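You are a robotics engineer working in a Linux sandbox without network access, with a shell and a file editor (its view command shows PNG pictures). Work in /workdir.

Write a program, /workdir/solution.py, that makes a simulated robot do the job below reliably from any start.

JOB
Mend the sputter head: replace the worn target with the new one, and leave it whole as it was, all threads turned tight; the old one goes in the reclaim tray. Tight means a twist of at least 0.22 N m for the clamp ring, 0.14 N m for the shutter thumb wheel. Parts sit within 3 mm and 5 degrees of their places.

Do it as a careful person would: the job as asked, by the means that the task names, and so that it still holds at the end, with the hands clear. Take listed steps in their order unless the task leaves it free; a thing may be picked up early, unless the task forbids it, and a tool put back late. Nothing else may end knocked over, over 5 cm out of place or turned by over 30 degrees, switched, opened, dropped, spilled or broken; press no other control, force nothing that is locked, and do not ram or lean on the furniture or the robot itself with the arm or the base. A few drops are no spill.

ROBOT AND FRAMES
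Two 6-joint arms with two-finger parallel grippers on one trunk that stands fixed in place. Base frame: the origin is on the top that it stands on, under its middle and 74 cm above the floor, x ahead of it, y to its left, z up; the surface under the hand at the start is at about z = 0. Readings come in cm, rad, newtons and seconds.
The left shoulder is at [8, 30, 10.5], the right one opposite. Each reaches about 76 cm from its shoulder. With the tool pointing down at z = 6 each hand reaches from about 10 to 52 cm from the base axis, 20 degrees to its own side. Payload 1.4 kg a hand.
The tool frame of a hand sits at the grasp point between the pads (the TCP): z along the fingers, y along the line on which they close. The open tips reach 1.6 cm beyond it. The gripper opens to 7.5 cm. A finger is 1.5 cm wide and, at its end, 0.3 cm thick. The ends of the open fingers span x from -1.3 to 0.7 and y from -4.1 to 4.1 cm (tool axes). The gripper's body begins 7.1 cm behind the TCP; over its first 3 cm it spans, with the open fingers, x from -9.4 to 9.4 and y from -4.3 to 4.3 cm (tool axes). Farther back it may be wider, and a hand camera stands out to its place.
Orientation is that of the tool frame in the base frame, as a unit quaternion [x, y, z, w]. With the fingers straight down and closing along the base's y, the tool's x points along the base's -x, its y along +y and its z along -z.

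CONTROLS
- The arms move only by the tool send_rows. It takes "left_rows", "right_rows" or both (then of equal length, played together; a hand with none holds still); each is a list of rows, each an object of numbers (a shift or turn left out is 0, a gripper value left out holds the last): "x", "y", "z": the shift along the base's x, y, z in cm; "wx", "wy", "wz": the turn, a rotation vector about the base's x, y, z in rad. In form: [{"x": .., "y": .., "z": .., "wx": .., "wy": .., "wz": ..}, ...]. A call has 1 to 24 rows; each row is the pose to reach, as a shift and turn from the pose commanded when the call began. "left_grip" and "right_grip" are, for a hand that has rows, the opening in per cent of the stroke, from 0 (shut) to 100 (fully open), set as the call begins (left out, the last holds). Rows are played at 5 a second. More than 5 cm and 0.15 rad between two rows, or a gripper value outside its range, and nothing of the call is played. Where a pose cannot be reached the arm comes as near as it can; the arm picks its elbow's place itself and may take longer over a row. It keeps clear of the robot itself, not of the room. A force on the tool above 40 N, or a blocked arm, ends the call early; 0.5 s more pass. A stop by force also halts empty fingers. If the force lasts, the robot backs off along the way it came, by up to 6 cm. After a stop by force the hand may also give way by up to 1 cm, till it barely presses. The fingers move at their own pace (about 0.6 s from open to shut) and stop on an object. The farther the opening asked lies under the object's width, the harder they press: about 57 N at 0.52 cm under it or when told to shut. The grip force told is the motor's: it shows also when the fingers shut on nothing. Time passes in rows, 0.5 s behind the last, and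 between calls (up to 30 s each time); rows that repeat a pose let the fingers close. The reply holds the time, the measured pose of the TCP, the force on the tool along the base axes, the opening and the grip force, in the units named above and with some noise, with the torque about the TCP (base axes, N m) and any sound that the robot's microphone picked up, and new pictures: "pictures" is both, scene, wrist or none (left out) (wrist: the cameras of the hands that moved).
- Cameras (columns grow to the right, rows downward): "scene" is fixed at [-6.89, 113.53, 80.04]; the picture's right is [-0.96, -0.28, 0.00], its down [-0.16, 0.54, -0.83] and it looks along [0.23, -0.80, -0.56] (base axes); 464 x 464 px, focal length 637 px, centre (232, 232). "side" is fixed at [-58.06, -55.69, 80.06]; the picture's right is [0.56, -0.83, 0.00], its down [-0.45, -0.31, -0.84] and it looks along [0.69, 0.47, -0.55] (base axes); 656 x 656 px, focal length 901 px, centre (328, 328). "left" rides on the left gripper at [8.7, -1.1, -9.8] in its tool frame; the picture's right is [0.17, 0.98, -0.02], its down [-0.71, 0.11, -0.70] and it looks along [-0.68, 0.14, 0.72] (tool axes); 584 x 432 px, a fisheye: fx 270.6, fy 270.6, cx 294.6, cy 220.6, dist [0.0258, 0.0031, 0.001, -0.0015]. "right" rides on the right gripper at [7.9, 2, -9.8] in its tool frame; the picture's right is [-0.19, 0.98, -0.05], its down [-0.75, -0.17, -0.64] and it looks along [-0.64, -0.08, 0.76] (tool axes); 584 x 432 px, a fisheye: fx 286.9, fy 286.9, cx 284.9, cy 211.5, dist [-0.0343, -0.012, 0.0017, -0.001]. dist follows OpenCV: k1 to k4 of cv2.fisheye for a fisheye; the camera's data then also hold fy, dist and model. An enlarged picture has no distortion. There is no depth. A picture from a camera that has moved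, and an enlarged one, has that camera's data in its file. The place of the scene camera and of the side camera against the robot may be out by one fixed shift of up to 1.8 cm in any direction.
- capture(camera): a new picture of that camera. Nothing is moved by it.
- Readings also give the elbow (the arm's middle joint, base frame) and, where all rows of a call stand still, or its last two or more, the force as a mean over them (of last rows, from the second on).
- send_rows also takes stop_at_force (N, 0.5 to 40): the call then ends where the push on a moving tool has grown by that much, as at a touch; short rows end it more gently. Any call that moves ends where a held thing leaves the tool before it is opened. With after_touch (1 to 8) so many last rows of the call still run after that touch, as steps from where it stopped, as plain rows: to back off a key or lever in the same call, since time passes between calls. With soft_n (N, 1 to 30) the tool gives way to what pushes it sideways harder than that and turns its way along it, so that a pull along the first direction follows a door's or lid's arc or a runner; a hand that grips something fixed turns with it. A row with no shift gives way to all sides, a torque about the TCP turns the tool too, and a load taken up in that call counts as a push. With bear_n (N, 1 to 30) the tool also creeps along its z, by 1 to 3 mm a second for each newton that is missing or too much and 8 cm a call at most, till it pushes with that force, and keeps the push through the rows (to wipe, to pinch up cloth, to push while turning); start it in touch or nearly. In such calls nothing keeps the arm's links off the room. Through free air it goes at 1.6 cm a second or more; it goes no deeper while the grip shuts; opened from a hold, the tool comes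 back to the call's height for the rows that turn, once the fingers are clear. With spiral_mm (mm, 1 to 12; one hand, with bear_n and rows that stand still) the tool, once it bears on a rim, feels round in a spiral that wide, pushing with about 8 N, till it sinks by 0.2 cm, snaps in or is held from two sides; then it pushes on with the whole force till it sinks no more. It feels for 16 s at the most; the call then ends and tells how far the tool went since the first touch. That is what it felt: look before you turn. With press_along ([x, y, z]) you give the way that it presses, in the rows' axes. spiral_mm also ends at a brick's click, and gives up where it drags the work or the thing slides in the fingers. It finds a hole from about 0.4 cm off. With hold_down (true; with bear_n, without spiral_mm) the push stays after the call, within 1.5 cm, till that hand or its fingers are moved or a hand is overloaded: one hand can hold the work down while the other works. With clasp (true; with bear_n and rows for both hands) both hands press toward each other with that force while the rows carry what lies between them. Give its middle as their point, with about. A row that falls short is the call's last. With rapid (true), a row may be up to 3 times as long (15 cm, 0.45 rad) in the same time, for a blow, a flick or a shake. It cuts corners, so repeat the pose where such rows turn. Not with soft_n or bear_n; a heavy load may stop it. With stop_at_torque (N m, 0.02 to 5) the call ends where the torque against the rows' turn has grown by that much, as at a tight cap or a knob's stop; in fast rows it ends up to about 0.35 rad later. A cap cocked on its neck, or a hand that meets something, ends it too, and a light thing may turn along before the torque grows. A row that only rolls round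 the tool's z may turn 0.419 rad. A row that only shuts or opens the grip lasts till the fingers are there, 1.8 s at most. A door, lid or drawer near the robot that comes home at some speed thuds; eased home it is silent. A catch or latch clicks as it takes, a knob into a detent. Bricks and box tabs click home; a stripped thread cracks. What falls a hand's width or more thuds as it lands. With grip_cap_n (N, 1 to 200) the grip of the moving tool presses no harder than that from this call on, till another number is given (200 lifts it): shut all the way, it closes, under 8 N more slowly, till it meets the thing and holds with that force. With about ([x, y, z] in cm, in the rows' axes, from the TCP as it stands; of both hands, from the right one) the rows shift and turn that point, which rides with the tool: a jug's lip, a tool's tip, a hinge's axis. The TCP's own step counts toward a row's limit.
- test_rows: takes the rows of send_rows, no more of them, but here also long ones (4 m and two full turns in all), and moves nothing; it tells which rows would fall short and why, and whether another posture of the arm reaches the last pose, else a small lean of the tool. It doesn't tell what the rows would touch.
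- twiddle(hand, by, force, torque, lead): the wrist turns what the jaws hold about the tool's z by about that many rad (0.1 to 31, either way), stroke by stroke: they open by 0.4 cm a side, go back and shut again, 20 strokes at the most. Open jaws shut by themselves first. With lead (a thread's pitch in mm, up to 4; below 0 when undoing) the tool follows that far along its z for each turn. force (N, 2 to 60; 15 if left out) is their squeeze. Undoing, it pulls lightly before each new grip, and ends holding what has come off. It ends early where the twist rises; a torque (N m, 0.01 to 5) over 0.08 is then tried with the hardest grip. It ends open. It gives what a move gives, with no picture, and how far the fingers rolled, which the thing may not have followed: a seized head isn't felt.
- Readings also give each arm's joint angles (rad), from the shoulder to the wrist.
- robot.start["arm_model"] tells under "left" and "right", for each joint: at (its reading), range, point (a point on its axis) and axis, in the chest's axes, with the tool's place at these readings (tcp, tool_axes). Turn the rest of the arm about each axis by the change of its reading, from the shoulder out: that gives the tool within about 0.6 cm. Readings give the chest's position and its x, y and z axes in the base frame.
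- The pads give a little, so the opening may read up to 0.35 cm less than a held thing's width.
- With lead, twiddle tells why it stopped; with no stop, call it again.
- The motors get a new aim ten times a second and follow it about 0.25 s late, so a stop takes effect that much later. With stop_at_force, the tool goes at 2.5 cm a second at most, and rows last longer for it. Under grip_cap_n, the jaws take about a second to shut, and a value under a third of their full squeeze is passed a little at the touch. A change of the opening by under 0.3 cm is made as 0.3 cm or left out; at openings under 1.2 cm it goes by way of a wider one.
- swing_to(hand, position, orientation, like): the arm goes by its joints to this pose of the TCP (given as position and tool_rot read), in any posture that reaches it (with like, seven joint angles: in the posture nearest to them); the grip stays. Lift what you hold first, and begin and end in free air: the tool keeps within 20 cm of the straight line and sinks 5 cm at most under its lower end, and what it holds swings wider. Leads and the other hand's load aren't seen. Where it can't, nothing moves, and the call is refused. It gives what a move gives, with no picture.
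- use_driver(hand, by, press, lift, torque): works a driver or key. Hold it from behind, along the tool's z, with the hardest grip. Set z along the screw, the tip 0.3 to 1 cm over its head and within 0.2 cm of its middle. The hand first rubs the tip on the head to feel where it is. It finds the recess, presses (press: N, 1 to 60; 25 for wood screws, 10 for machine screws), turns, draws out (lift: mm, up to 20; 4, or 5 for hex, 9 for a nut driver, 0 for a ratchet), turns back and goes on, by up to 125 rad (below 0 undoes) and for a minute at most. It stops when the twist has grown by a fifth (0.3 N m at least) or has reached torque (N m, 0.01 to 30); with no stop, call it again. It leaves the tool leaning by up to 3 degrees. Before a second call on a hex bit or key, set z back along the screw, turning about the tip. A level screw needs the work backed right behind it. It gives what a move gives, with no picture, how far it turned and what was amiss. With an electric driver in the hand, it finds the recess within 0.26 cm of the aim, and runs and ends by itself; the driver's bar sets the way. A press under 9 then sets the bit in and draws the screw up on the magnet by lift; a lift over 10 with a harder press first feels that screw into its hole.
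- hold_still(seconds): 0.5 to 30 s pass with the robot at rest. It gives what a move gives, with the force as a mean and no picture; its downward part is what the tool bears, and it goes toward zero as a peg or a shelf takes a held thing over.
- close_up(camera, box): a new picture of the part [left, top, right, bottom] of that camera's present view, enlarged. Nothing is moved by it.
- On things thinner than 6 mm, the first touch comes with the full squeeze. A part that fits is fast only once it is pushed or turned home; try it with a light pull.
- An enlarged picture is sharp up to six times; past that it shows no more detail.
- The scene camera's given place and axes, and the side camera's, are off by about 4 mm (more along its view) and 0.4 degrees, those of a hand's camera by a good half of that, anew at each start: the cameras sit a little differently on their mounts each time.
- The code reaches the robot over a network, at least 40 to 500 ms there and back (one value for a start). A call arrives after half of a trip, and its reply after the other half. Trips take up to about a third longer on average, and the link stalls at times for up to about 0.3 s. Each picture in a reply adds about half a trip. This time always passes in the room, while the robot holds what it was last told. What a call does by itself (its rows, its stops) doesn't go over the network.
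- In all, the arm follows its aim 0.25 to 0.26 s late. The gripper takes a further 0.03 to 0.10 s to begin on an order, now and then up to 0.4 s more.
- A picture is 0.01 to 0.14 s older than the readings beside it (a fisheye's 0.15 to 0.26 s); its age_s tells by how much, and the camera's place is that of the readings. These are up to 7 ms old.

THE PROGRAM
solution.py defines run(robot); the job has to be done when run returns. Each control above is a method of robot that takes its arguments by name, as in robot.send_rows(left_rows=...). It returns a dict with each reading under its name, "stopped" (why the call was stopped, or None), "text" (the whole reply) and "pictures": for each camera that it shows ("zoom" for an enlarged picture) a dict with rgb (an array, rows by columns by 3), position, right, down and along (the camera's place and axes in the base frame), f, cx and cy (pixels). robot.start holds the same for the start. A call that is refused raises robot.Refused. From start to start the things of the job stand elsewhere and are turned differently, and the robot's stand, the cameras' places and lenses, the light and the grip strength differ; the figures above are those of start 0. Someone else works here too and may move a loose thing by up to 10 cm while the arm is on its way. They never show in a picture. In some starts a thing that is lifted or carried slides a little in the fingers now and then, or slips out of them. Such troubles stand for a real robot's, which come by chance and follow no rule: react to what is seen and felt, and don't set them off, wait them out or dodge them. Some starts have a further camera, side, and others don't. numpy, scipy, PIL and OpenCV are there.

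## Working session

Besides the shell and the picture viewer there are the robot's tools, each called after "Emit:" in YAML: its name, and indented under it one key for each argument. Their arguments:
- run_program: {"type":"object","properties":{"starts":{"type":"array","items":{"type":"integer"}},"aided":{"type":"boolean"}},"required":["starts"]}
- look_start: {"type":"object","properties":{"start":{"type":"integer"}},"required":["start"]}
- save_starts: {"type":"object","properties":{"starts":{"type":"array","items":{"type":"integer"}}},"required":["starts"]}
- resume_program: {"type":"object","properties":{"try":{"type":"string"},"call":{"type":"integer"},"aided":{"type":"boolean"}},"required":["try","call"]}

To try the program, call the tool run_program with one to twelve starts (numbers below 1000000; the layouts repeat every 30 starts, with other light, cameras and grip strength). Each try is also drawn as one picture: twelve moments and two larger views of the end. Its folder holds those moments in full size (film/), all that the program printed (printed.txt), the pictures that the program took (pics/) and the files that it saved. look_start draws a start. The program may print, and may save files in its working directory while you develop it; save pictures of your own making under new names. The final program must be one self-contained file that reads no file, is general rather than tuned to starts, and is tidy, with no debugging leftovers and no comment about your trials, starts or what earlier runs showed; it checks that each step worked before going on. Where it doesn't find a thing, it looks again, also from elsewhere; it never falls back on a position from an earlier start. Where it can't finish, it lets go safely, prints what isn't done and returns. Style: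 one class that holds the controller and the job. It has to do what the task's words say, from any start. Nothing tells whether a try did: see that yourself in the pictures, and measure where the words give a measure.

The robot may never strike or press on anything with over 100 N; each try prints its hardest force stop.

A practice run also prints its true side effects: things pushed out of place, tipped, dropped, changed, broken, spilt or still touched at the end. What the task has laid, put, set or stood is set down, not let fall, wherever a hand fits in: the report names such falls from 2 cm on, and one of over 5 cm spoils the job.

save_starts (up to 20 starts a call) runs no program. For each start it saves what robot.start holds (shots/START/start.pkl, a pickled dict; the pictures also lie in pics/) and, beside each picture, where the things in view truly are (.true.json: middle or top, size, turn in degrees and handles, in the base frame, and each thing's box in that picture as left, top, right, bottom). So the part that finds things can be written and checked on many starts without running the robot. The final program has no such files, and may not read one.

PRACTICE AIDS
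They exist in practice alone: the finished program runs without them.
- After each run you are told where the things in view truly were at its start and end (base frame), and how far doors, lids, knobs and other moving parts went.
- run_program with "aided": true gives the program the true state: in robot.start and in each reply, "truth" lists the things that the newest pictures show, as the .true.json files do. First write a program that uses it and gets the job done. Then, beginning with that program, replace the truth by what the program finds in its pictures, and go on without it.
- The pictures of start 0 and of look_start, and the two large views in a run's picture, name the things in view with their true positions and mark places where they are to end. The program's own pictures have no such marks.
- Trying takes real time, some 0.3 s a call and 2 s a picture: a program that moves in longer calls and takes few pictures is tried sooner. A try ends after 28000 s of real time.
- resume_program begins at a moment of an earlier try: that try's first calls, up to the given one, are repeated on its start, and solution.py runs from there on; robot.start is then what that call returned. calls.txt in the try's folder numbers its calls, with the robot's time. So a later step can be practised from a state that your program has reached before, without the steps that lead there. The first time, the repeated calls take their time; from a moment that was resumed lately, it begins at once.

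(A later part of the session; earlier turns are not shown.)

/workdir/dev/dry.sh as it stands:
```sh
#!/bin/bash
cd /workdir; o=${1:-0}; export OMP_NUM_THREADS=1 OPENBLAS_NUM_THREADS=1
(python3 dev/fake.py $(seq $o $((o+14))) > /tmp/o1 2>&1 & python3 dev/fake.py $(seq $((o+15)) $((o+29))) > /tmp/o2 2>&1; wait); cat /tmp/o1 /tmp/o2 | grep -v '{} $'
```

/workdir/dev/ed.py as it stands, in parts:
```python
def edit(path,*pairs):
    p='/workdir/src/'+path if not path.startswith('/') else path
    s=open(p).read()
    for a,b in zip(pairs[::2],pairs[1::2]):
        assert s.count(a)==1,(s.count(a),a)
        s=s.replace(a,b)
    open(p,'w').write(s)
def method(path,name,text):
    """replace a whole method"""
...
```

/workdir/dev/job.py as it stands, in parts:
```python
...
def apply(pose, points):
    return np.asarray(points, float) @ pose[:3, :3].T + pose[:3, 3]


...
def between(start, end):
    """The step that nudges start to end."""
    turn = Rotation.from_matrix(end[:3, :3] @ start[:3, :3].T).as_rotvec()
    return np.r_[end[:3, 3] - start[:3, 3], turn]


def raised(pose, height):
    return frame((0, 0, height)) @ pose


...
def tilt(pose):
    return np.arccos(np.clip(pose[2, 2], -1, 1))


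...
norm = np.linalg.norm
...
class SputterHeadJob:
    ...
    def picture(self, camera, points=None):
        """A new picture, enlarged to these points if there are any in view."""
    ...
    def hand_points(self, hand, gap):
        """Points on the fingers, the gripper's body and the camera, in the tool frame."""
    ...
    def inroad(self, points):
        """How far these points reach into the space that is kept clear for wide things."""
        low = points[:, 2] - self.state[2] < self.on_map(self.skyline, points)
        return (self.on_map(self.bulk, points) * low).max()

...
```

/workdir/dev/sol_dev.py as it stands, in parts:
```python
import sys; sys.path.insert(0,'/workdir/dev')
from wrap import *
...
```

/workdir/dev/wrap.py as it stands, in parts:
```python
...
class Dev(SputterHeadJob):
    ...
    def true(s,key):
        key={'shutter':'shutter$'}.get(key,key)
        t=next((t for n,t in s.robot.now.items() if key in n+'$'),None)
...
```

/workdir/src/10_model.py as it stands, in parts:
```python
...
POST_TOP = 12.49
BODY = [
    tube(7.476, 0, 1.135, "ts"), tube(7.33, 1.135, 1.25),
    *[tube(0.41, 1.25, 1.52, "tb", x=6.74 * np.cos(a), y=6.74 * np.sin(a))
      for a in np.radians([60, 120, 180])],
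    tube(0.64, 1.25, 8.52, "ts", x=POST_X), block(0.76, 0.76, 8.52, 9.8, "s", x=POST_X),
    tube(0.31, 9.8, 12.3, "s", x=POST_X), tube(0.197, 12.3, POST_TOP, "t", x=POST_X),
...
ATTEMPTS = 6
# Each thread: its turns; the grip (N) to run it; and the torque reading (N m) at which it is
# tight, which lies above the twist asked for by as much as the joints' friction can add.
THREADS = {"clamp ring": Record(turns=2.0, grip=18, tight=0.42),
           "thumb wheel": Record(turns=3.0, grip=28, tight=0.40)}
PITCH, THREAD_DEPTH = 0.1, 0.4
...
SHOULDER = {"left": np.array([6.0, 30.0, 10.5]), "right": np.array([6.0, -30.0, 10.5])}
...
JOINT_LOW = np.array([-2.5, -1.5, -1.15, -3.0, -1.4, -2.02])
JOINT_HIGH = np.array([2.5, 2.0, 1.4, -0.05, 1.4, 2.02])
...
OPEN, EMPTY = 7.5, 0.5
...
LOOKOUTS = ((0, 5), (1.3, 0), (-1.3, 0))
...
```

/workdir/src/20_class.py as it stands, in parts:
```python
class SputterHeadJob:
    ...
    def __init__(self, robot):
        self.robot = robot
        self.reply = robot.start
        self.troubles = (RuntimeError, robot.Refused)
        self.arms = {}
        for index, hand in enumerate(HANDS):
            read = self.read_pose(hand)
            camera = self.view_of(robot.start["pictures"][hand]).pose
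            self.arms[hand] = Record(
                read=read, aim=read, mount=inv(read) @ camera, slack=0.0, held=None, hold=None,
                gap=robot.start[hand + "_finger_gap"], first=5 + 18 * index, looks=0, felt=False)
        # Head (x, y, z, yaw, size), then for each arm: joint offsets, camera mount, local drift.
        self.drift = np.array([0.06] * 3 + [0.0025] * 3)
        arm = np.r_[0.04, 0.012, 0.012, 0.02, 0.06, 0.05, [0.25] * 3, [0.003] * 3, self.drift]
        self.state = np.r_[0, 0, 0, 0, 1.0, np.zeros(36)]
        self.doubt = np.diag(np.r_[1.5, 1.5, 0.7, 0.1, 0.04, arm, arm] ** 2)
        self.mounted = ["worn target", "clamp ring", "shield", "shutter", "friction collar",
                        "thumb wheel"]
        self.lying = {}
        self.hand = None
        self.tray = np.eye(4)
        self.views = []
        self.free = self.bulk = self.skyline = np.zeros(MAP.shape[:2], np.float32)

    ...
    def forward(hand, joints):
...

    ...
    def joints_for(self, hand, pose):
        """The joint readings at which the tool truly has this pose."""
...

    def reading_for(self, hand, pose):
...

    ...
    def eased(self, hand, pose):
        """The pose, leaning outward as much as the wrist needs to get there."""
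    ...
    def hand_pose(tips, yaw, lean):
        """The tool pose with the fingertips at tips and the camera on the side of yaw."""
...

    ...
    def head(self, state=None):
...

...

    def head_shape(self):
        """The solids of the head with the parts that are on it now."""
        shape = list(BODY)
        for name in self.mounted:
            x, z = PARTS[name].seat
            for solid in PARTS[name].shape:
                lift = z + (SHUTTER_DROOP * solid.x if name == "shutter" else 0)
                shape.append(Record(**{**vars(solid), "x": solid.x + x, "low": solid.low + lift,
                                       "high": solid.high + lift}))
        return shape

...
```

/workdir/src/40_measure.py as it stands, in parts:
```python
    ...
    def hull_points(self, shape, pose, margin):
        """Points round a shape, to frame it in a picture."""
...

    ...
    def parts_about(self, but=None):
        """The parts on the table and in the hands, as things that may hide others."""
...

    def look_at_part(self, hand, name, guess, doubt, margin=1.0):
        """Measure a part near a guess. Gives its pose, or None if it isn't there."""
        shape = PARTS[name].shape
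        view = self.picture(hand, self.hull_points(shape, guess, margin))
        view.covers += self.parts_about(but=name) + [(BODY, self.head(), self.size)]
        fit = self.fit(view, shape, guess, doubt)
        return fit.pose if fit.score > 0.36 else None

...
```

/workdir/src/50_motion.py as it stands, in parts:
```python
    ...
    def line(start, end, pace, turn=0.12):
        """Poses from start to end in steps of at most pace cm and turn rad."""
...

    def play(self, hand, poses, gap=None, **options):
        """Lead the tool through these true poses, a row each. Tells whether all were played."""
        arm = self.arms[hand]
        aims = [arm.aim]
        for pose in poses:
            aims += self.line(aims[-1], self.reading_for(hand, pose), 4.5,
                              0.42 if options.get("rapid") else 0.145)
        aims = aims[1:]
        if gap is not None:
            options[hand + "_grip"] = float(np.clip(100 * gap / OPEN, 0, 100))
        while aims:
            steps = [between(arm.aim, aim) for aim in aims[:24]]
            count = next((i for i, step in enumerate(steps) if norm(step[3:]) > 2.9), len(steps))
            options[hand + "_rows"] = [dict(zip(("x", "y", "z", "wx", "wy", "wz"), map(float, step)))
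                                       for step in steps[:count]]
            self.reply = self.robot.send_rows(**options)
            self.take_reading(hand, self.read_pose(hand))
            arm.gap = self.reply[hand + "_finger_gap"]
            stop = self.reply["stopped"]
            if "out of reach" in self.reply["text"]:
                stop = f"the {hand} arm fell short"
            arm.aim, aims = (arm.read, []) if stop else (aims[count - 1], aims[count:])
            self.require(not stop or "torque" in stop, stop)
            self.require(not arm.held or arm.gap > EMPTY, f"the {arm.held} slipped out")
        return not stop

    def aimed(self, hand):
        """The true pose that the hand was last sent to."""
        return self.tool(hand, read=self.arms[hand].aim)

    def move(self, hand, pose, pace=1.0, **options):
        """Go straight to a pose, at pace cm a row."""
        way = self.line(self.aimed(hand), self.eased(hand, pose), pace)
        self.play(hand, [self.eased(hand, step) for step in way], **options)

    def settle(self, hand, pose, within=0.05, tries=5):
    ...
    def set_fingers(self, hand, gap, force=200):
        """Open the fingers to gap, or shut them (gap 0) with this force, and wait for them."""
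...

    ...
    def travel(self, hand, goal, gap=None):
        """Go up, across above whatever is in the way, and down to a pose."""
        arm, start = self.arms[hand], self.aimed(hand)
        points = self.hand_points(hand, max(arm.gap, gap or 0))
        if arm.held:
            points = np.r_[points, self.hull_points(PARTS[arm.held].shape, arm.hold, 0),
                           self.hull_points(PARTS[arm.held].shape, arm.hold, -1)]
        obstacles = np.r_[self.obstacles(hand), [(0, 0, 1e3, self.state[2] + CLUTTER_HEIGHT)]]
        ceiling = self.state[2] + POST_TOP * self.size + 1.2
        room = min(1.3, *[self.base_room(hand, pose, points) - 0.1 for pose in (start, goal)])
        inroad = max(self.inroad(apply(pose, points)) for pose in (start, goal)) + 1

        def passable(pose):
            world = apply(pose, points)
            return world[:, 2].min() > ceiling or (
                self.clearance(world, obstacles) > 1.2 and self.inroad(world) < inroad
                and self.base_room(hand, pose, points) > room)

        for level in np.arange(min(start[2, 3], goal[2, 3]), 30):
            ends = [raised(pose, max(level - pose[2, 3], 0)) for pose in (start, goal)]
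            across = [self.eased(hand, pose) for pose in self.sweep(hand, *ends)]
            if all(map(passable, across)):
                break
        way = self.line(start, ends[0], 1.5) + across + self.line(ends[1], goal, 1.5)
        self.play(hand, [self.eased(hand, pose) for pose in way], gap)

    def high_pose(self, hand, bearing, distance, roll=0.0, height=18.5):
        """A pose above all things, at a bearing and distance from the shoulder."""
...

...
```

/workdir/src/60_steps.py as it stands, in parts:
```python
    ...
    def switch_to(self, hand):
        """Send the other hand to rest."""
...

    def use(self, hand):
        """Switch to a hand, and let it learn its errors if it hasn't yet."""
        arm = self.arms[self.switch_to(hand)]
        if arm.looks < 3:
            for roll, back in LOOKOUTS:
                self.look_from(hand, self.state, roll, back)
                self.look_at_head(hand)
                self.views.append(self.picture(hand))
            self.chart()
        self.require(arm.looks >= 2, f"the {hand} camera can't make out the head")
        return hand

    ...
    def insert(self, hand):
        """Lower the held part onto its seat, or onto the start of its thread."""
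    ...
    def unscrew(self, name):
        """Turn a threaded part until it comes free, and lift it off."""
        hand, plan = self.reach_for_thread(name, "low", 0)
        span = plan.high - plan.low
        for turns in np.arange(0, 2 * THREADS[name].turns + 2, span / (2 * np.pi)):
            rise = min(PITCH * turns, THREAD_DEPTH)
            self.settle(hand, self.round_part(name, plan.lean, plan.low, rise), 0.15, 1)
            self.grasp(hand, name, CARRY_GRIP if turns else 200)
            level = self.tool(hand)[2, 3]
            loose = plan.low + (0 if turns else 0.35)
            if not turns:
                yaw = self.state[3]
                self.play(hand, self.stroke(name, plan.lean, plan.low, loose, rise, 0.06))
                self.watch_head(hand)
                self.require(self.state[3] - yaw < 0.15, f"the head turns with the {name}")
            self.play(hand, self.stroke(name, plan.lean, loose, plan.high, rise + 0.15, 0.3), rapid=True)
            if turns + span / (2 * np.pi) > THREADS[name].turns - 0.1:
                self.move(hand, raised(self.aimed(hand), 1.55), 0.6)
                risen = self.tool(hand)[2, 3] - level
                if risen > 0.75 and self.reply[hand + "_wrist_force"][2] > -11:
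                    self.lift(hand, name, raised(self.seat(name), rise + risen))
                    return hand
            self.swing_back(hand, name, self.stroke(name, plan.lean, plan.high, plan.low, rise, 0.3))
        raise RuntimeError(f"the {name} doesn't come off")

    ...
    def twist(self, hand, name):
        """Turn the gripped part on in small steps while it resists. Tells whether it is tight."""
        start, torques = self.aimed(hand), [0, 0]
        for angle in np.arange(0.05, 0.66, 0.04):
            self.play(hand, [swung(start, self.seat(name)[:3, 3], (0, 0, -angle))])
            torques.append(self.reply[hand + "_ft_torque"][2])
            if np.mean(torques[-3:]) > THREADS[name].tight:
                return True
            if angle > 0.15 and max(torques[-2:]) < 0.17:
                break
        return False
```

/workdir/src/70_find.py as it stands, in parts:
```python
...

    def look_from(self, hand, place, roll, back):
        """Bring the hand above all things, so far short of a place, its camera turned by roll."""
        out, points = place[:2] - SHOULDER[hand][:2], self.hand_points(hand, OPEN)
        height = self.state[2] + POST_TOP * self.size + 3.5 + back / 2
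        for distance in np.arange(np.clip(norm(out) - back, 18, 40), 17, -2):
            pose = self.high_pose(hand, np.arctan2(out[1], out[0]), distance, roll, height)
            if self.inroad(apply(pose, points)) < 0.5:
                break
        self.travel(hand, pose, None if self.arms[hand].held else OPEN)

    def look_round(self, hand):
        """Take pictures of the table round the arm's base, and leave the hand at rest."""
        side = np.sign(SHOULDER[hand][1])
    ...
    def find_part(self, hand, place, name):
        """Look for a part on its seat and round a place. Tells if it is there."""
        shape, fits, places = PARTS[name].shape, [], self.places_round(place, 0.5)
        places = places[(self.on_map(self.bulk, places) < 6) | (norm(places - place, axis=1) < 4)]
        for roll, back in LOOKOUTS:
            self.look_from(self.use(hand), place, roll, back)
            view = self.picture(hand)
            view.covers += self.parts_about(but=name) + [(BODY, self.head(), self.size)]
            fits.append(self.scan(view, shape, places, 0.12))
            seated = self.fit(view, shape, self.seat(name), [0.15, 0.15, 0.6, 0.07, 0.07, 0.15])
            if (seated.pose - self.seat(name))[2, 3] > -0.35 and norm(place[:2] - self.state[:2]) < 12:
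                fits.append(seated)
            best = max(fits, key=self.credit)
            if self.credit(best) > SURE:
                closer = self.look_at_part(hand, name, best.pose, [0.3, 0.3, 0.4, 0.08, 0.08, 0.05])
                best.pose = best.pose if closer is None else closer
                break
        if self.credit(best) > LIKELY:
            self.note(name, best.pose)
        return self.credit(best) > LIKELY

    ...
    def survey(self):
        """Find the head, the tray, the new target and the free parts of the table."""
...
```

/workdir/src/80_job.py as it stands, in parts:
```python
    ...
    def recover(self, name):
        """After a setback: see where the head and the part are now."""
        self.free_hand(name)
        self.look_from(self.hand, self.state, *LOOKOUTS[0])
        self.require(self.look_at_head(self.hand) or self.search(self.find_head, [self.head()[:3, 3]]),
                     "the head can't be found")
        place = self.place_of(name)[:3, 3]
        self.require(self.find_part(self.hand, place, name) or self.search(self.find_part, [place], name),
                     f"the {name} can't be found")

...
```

```bash
cd /workdir && cat > /tmp/e4.py <<'EOF'
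import sys; sys.path.insert(0,'/workdir/dev')
from ed import *
edit('10_model.py','turns=2.0','turns=2.6','turns=3.0','turns=3.7','# Each thread: its turns; the grip (N) to run it; and the torque reading (N m) at which it is\n# tight, which lies above the twist asked for by as much as the joints\' friction can add.',
'# Each thread: its turns at most; the grip (N) to run it; and the torque reading (N m) at which it\n# is tight, which lies above the twist asked for by as much as the joints\' friction can add.')
edit('60_steps.py','THREADS[name].turns - 0.1:','THREADS[name].turns:','if np.mean(torques[-3:]) > THREADS[name].tight:','if max(np.mean(torques[-3:]), torques[-1] - 0.2) > THREADS[name].tight:')
edit('50_motion.py','''            aims += self.line(aims[-1], self.reading_for(hand, pose), 4.5,
''','''            joints = np.clip(self.joints_for(hand, self.eased(hand, pose)), JOINT_LOW, JOINT_HIGH)
            aims += self.line(aims[-1], self.forward(hand, joints), 4.5,
''','''        way = self.line(self.aimed(hand), self.eased(hand, pose), pace)
        self.play(hand, [self.eased(hand, step) for step in way], **options)
''','''        self.play(hand, self.line(self.aimed(hand), self.eased(hand, pose), pace), **options)
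''','''        way = self.line(start, ends[0], 1.5) + across + self.line(ends[1], goal, 1.5)
        self.play(hand, [self.eased(hand, pose) for pose in way], gap)
''','''        self.play(hand, self.line(start, ends[0], 1.5) + across + self.line(ends[1], goal, 1.5), gap)
''','''        points = self.hand_points(hand, max(arm.gap, gap or 0))
''','''        if gap and gap < arm.gap - 0.5:
            self.set_fingers(hand, gap)
        points = self.hand_points(hand, max(arm.gap, gap or 0))
''','''                stop = f"the {hand} arm fell short"
''','''                stop, arm.astray = f"the {hand} arm fell short", True
''','''    def aimed(self, hand):''','''    def renew_aim(self, hand):
        """In free air: make the arm's commanded pose known again after it has fallen short."""
        arm = self.arms[hand]
        if arm.astray:
            arm.astray = False
            self.reply = self.robot.swing_to(
                hand=hand, position=arm.aim[:3, 3].tolist(), like=self.reply[hand + "_joint angles"],
                orientation=Rotation.from_matrix(arm.aim[:3, :3]).as_quat().tolist())

    def aimed(self, hand):''')
edit('20_class.py','first=5 + 18 * index, looks=0, felt=False)','first=5 + 18 * index, looks=0, felt=False,\n                astray=False)',
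'def head_shape(self):','def head_shape(self, but=None):','''        for name in self.mounted:
            x, z''','''        for name in [name for name in self.mounted if name != but]:
            x, z''')
edit('80_job.py','''*LOOKOUTS[0])
''','''*LOOKOUTS[0])
        self.renew_aim(self.hand)
''')
edit('40_measure.py','''    def look_at_part(self''','''    def picture_of(self, hand, name, points=None):
        """A picture to look for a part in, with all that may hide it."""
        view = self.picture(hand, points)
        view.covers += self.parts_about(name) + [(self.head_shape(name), self.head(), self.size)]
        return view

    def look_at_part(self''','''        view = self.picture(hand, self.hull_points(shape, guess, margin))
        view.covers += self.parts_about(but=name) + [(BODY, self.head(), self.size)]
''','''        view = self.picture_of(hand, name, self.hull_points(shape, guess, margin))
''')
edit('70_find.py','''        for roll, back in LOOKOUTS:
            self.look_from(self.use(hand), place, roll, back)
            view = self.picture(hand)
            view.covers += self.parts_about(but=name) + [(BODY, self.head(), self.size)]
''','''        beside_base = norm(place[:2] - SHOULDER[hand][:2]) < 22
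        for roll, _ in LOOKOUTS[::-1] if beside_base else LOOKOUTS:
            self.look_from(self.use(hand), place, roll, 6)
            view = self.picture_of(hand, name)
''','[0.3, 0.3, 0.4, 0.08, 0.08, 0.05]','[0.3, 0.3, 0.5, 0.1, 0.1, 0.05]')
method('70_find.py','look_from','''
    def look_from(self, hand, place, roll, back):
        """Bring the hand above all things, its camera turned by roll and so far back from a place."""
        out = complex(*place[:2] - SHOULDER[hand][:2])
        out -= back * np.exp(1j * (np.angle(out) + roll))
        height = self.state[2] + POST_TOP * self.size + 3.5 + back / 2
        for distance in np.arange(np.clip(abs(out), 18, 40), 17, -2):
            pose = self.high_pose(hand, np.angle(out), distance, roll, height)
            if self.inroad(apply(pose, self.hand_points(hand, OPEN))) < 0.5:
                break
        self.travel(hand, pose, None if self.arms[hand].held else OPEN)
''')
EOF
python3 /tmp/e4.py && dev/build.sh && cp dev/sol_dev.py /tmp/keep.py && cat > solution.py <<'EOF'
import sys; sys.path.insert(0,'/workdir/dev')
from wrap import *
def run(robot):
    j=Dev(robot);j.survey();h=j.switch_to('left');a=j.arms[h]
    print(j.lying['new target'][:3,3],np.degrees(tilt(j.lying['new target'])),j.true('new target'))
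    P=j.high_pose(h,0,22);Q=j.high_pose(h,0.3,24,0,16)
    def show(t):
        j.move(h,Q,2);j.move(h,P,2);print(t,between(a.aim,a.read)*[1,1,1,57,57,57])
    j.travel(h,P);show('before')
    try:
        j.eased=lambda h,p:p;JOINT_HIGH[3]=1
        j.move(h,j.hand_pose(P[:3,3]+(0,0,3),np.pi,-0.1))
    except RuntimeError as e: print(e,j.reply['text'][-200:])
    del j.eased;JOINT_HIGH[3]=-0.05
    P=j.hand_pose(P[:3,3],np.pi,0.35);Q=raised(P,-3)
    try:
        j.move(h,P);show('astray');t=j.robot.t;j.renew_aim(h);print(j.robot.t-t,j.reply['text'][-150:]);show('renewed')
    except j.troubles as e: print(e)
EOF
```

```text
(no output)
```

Emit:
run_program:
  starts: [73,51]
  aided: true

```text
start 73: the program ran to its end; ended at 104 s after 57 calls; force stops 0; side effects: none; picture: runs/023_start73/film.png
truly, at the start (base frame, cm): head flange middle [14.8, 0.5, 5.9], turned -166.0 degrees; new target middle [21.6, 32.5, 1.3], turned 92.0 degrees; aperture ring middle [14.8, 0.5, 6.9], turned -166.0 degrees; shutter middle [12.7, 0.0, 8.8], turned -166.0 degrees; friction collar middle [9.2, -0.9, 10.1], turned -166.0 degrees; cathode shield middle [14.8, 0.5, 4.0], turned -166.0 degrees; shutter thumb wheel middle [9.1, -0.9, 11.2], turned -166.0 degrees; spu scrap top [21.5, -18.2, 0.3], turned -94.0 degrees; orange duster middle [44.0, -29.2, 2.1], its own corners [[42.8, -27.3, 0.1], [43.7, -38.2, 0.2], [38.3, -23.5, 1.1], [45.6, -18.7, 0.0]], 18% lying open; spares board middle [24.6, 34.8, 0.3], turned -120.0 degrees; reclaim tray middle [21.5, -18.2, 1.1], turned -94.0 degrees; leaflet middle [46.6, 4.3, 12.8], turned -103.0 degrees; code reader book-in key middle [78.6, 16.5, 2.9], slid to -0.0 (shut 0.0, open 0.3); jar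 lid middle [72.6, -2.3, 8.3], turned -2.0 degrees; sample jar middle [72.6, -2.3, 4.3], turned -2.0 degrees
truly, at the end (base frame, cm): head flange middle [14.8, 0.5, 5.9], turned -166.0 degrees; new target middle [21.6, 32.5, 1.3], turned 92.0 degrees; aperture ring middle [14.8, 0.5, 6.9], turned -166.0 degrees; shutter middle [12.7, 0.0, 8.8], turned -166.0 degrees; friction collar middle [9.2, -0.9, 10.1], turned -166.0 degrees; cathode shield middle [14.8, 0.5, 4.0], turned -166.0 degrees; shutter thumb wheel middle [9.1, -0.9, 11.2], turned -166.0 degrees; spu scrap top [21.5, -18.2, 0.3], turned -94.0 degrees; spares board middle [24.6, 34.8, 0.3], turned -120.0 degrees; reclaim tray middle [21.5, -18.2, 1.1], turned -94.0 degrees; orange duster middle [44.0, -29.2, 2.1], its own corners [[42.8, -27.3, 0.1], [43.7, -38.2, 0.2], [38.3, -23.5, 1.1], [45.6, -18.7, 0.0]], 18% lying open; leaflet middle [46.6, 4.3, 12.8], turned -103.0 degrees
truly, parts that move: code reader book-in key slides from 0 (shut) to 3 (open) mm: -0 at the start, -0 to -0 on the way, -0 at the end
[19.33 33.86  0.74] 0.0 ([21.6, 32.5, 1.3], 92.0, 0, [0.7, 1.9])
before [ 0.12  0.1  -0.25 -0.09  0.52  0.64]
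the left arm fell short 6]
right_elbow: [0.42, -28.0, 35.68]
left joints allow a turn about the tool's z of: [2.269, -2.094]
chest position: [-0.02, 0.01, 10.5]
chest axes: [[1.0, 0.0, 0.0], [0.0, 1.0, 0.0], [0.0, 0.0, 1.0]]
astray [-0.24  0.02 -0.02  0.13  1.07 -0.11]
0.9000000000000057 , 1.578, -0.056]
right_elbow: [0.42, -28.0, 35.68]
chest position: [-0.02, 0.01, 10.5]
chest axes: [[1.0, 0.0, 0.0], [0.0, 1.0, 0.0], [0.0, 0.0, 1.0]]
renewed [-0.04  0.04 -0.11 -0.02 -0.22 -0.11]

start 51: the program ran to its end; ended at 94 s after 50 calls; force stops 0; side effects: none; picture: runs/023_start51/film.png
truly, at the start (base frame, cm): head flange middle [22.9, 12.0, 6.2], turned -37.0 degrees; new target middle [11.4, 41.6, 0.7], turned -160.0 degrees; aperture ring middle [22.9, 12.0, 7.3], turned -37.0 degrees; shutter middle [24.9, 10.6, 9.4], turned -37.0 degrees; friction collar middle [28.1, 8.2, 10.8], turned -37.0 degrees; cathode shield middle [22.9, 12.0, 4.1], turned -37.0 degrees; shutter thumb wheel middle [28.1, 8.1, 12.0], turned -37.0 degrees; spu scrap top [31.4, -5.3, 0.0], turned -109.0 degrees; leaflet middle [43.5, 23.9, 12.4], turned -80.0 degrees; orange duster middle [49.7, -20.2, 1.7], its own corners [[48.2, -18.6, -0.3], [51.2, -29.1, -0.1], [43.0, -15.8, 0.8], [49.3, -9.7, -0.3]], 18% lying open; spares board middle [17.9, 43.7, 0.0], turned -94.0 degrees; reclaim tray middle [31.4, -5.3, 0.8], turned -109.0 degrees; jar lid middle [70.7, 12.1, 8.7], turned 1.0 degrees
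truly, at the end (base frame, cm): head flange middle [22.9, 12.0, 6.2], turned -37.0 degrees; new target middle [11.4, 41.6, 0.7], turned -160.0 degrees; aperture ring middle [22.9, 12.0, 7.3], turned -37.0 degrees; shutter middle [24.9, 10.6, 9.4], turned -37.0 degrees; cathode shield middle [22.9, 12.0, 4.1], turned -37.0 degrees; spu scrap top [31.4, -5.3, 0.0], turned -109.0 degrees; leaflet middle [43.5, 23.9, 12.4], turned -80.0 degrees; spares board middle [17.9, 43.7, 0.0], turned -94.0 degrees; orange duster middle [49.7, -20.2, 1.7], its own corners [[48.2, -18.6, -0.3], [51.2, -29.1, -0.1], [43.0, -15.8, 0.8], [49.3, -9.7, -0.3]], 18% lying open; reclaim tray middle [31.4, -5.3, 0.8], turned -109.0 degrees
[11.01 41.54  0.46] 12.639318474003984 ([11.4, 41.6, 0.7], -160.0, 15, [-0.6, 1.9])
before [ 0.09  0.06 -0.16 -0.01  0.42  0.16]
the left arm fell short 02]
right_elbow: [0.59, -28.11, 35.78]
left joints allow a turn about the tool's z of: [1.396, -1.571]
chest position: [0.01, 0.0, 10.5]
chest axes: [[1.0, 0.0, 0.0], [0.0, 1.0, 0.0], [0.0, 0.0, 1.0]]
astray [-0.11  0.04 -0.27 -0.05  0.11  0.29]
0.9000000000000057 1, 1.574, -0.002]
right_elbow: [0.59, -28.11, 35.78]
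chest position: [0.01, 0.0, 10.5]
chest axes: [[1.0, 0.0, 0.0], [0.0, 1.0, 0.0], [0.0, 0.0, 1.0]]
renewed [-0.07 -0.01 -0.34  0.1   0.12 -0.11]
```

```bash
cd /workdir && dev/dry.sh 30 | grep -v "'leaf': ([12]\.[0-9]*, 'survey')} $"; cp dev/job.py solution.py && wc solution.py && awk 'length>100' solution.py | wc -l
```

```text
1 lllllllrllllll 9s {'joint': (-0.05, 'put.new'), 'leaf': (2.2, 'put.thumb')} 
2 llllllllllllll 8s {'joint': (-0.05, 'survey'), 'leaf': (0.52, 'survey')} 
4 llllllllllllll 8s {'joint': (-0.12, 'dis.worn'), 'ik': (-0.78, 'dis.worn')} 
5 llllllllllllll 7s {'joint': (-0.03, 'survey')} 
7 rrrrrrlrrrrrrr 7s {'joint': (-0.04, 'survey'), 'base': (0.98, 'put.thumb')} 
8 rrrrrrlrrlrrrr 8s {'joint': (-0.05, 'survey')} 
10 rrrrrrlrrrrrrr 8s {'joint': (-0.06, 'survey')} 
11 lllllllllrllll 8s {'joint': (-0.08, 'put.new')} 
13 llllllllllllll 8s {'joint': (-0.08, 'put.new'), 'base': (0.83, 'tak.shield'), 'leaf': (2.18, 'survey'), 'span': (1.38, 'tak.thumb')} 
15 rrrrrrlrrrrrrr 8s {'joint': (-0.05, 'survey')} 
16 llllllllllllll 8s {'joint': (-0.08, 'put.new')} 
19 llllllllllllll 8s {'joint': (-0.15, 'dis.worn'), 'leaf': (2.02, 'put.friction')} 
20 llllllllllllll 8s {'joint': (-0.05, 'survey')} 
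21 llllllllllrlll 9s {'joint': (-0.14, 'tak.clamp'), 'base': (1.08, 'put.new'), 'lean': (-0.19, 'put.new')} 
22 lllllrllllllll 8s {'joint': (-0.09, 'tak.clamp'), 'leaf': (2.19, 'put.new')} 
25 llllllllllllll 7s {'joint': (-0.07, 'dis.worn')} 
26 lllllllrrrllll 7s {'joint': (-0.02, 'survey'), 'leaf': (2.45, 'survey'), 'lean': (-0.3, 'put.new')} 
27 llllllllllllll 7s {'joint': (-0.04, 'survey')} 
28 rrrrrrlrrrrrrr 7s {'joint': (-0.02, 'survey')} 
29 llllllllllllll 7s {'joint': (-0.09, 'dis.worn'), 'lean': (-0.02, 'put.new')} 
 1591  9232 79283 solution.py
29
```

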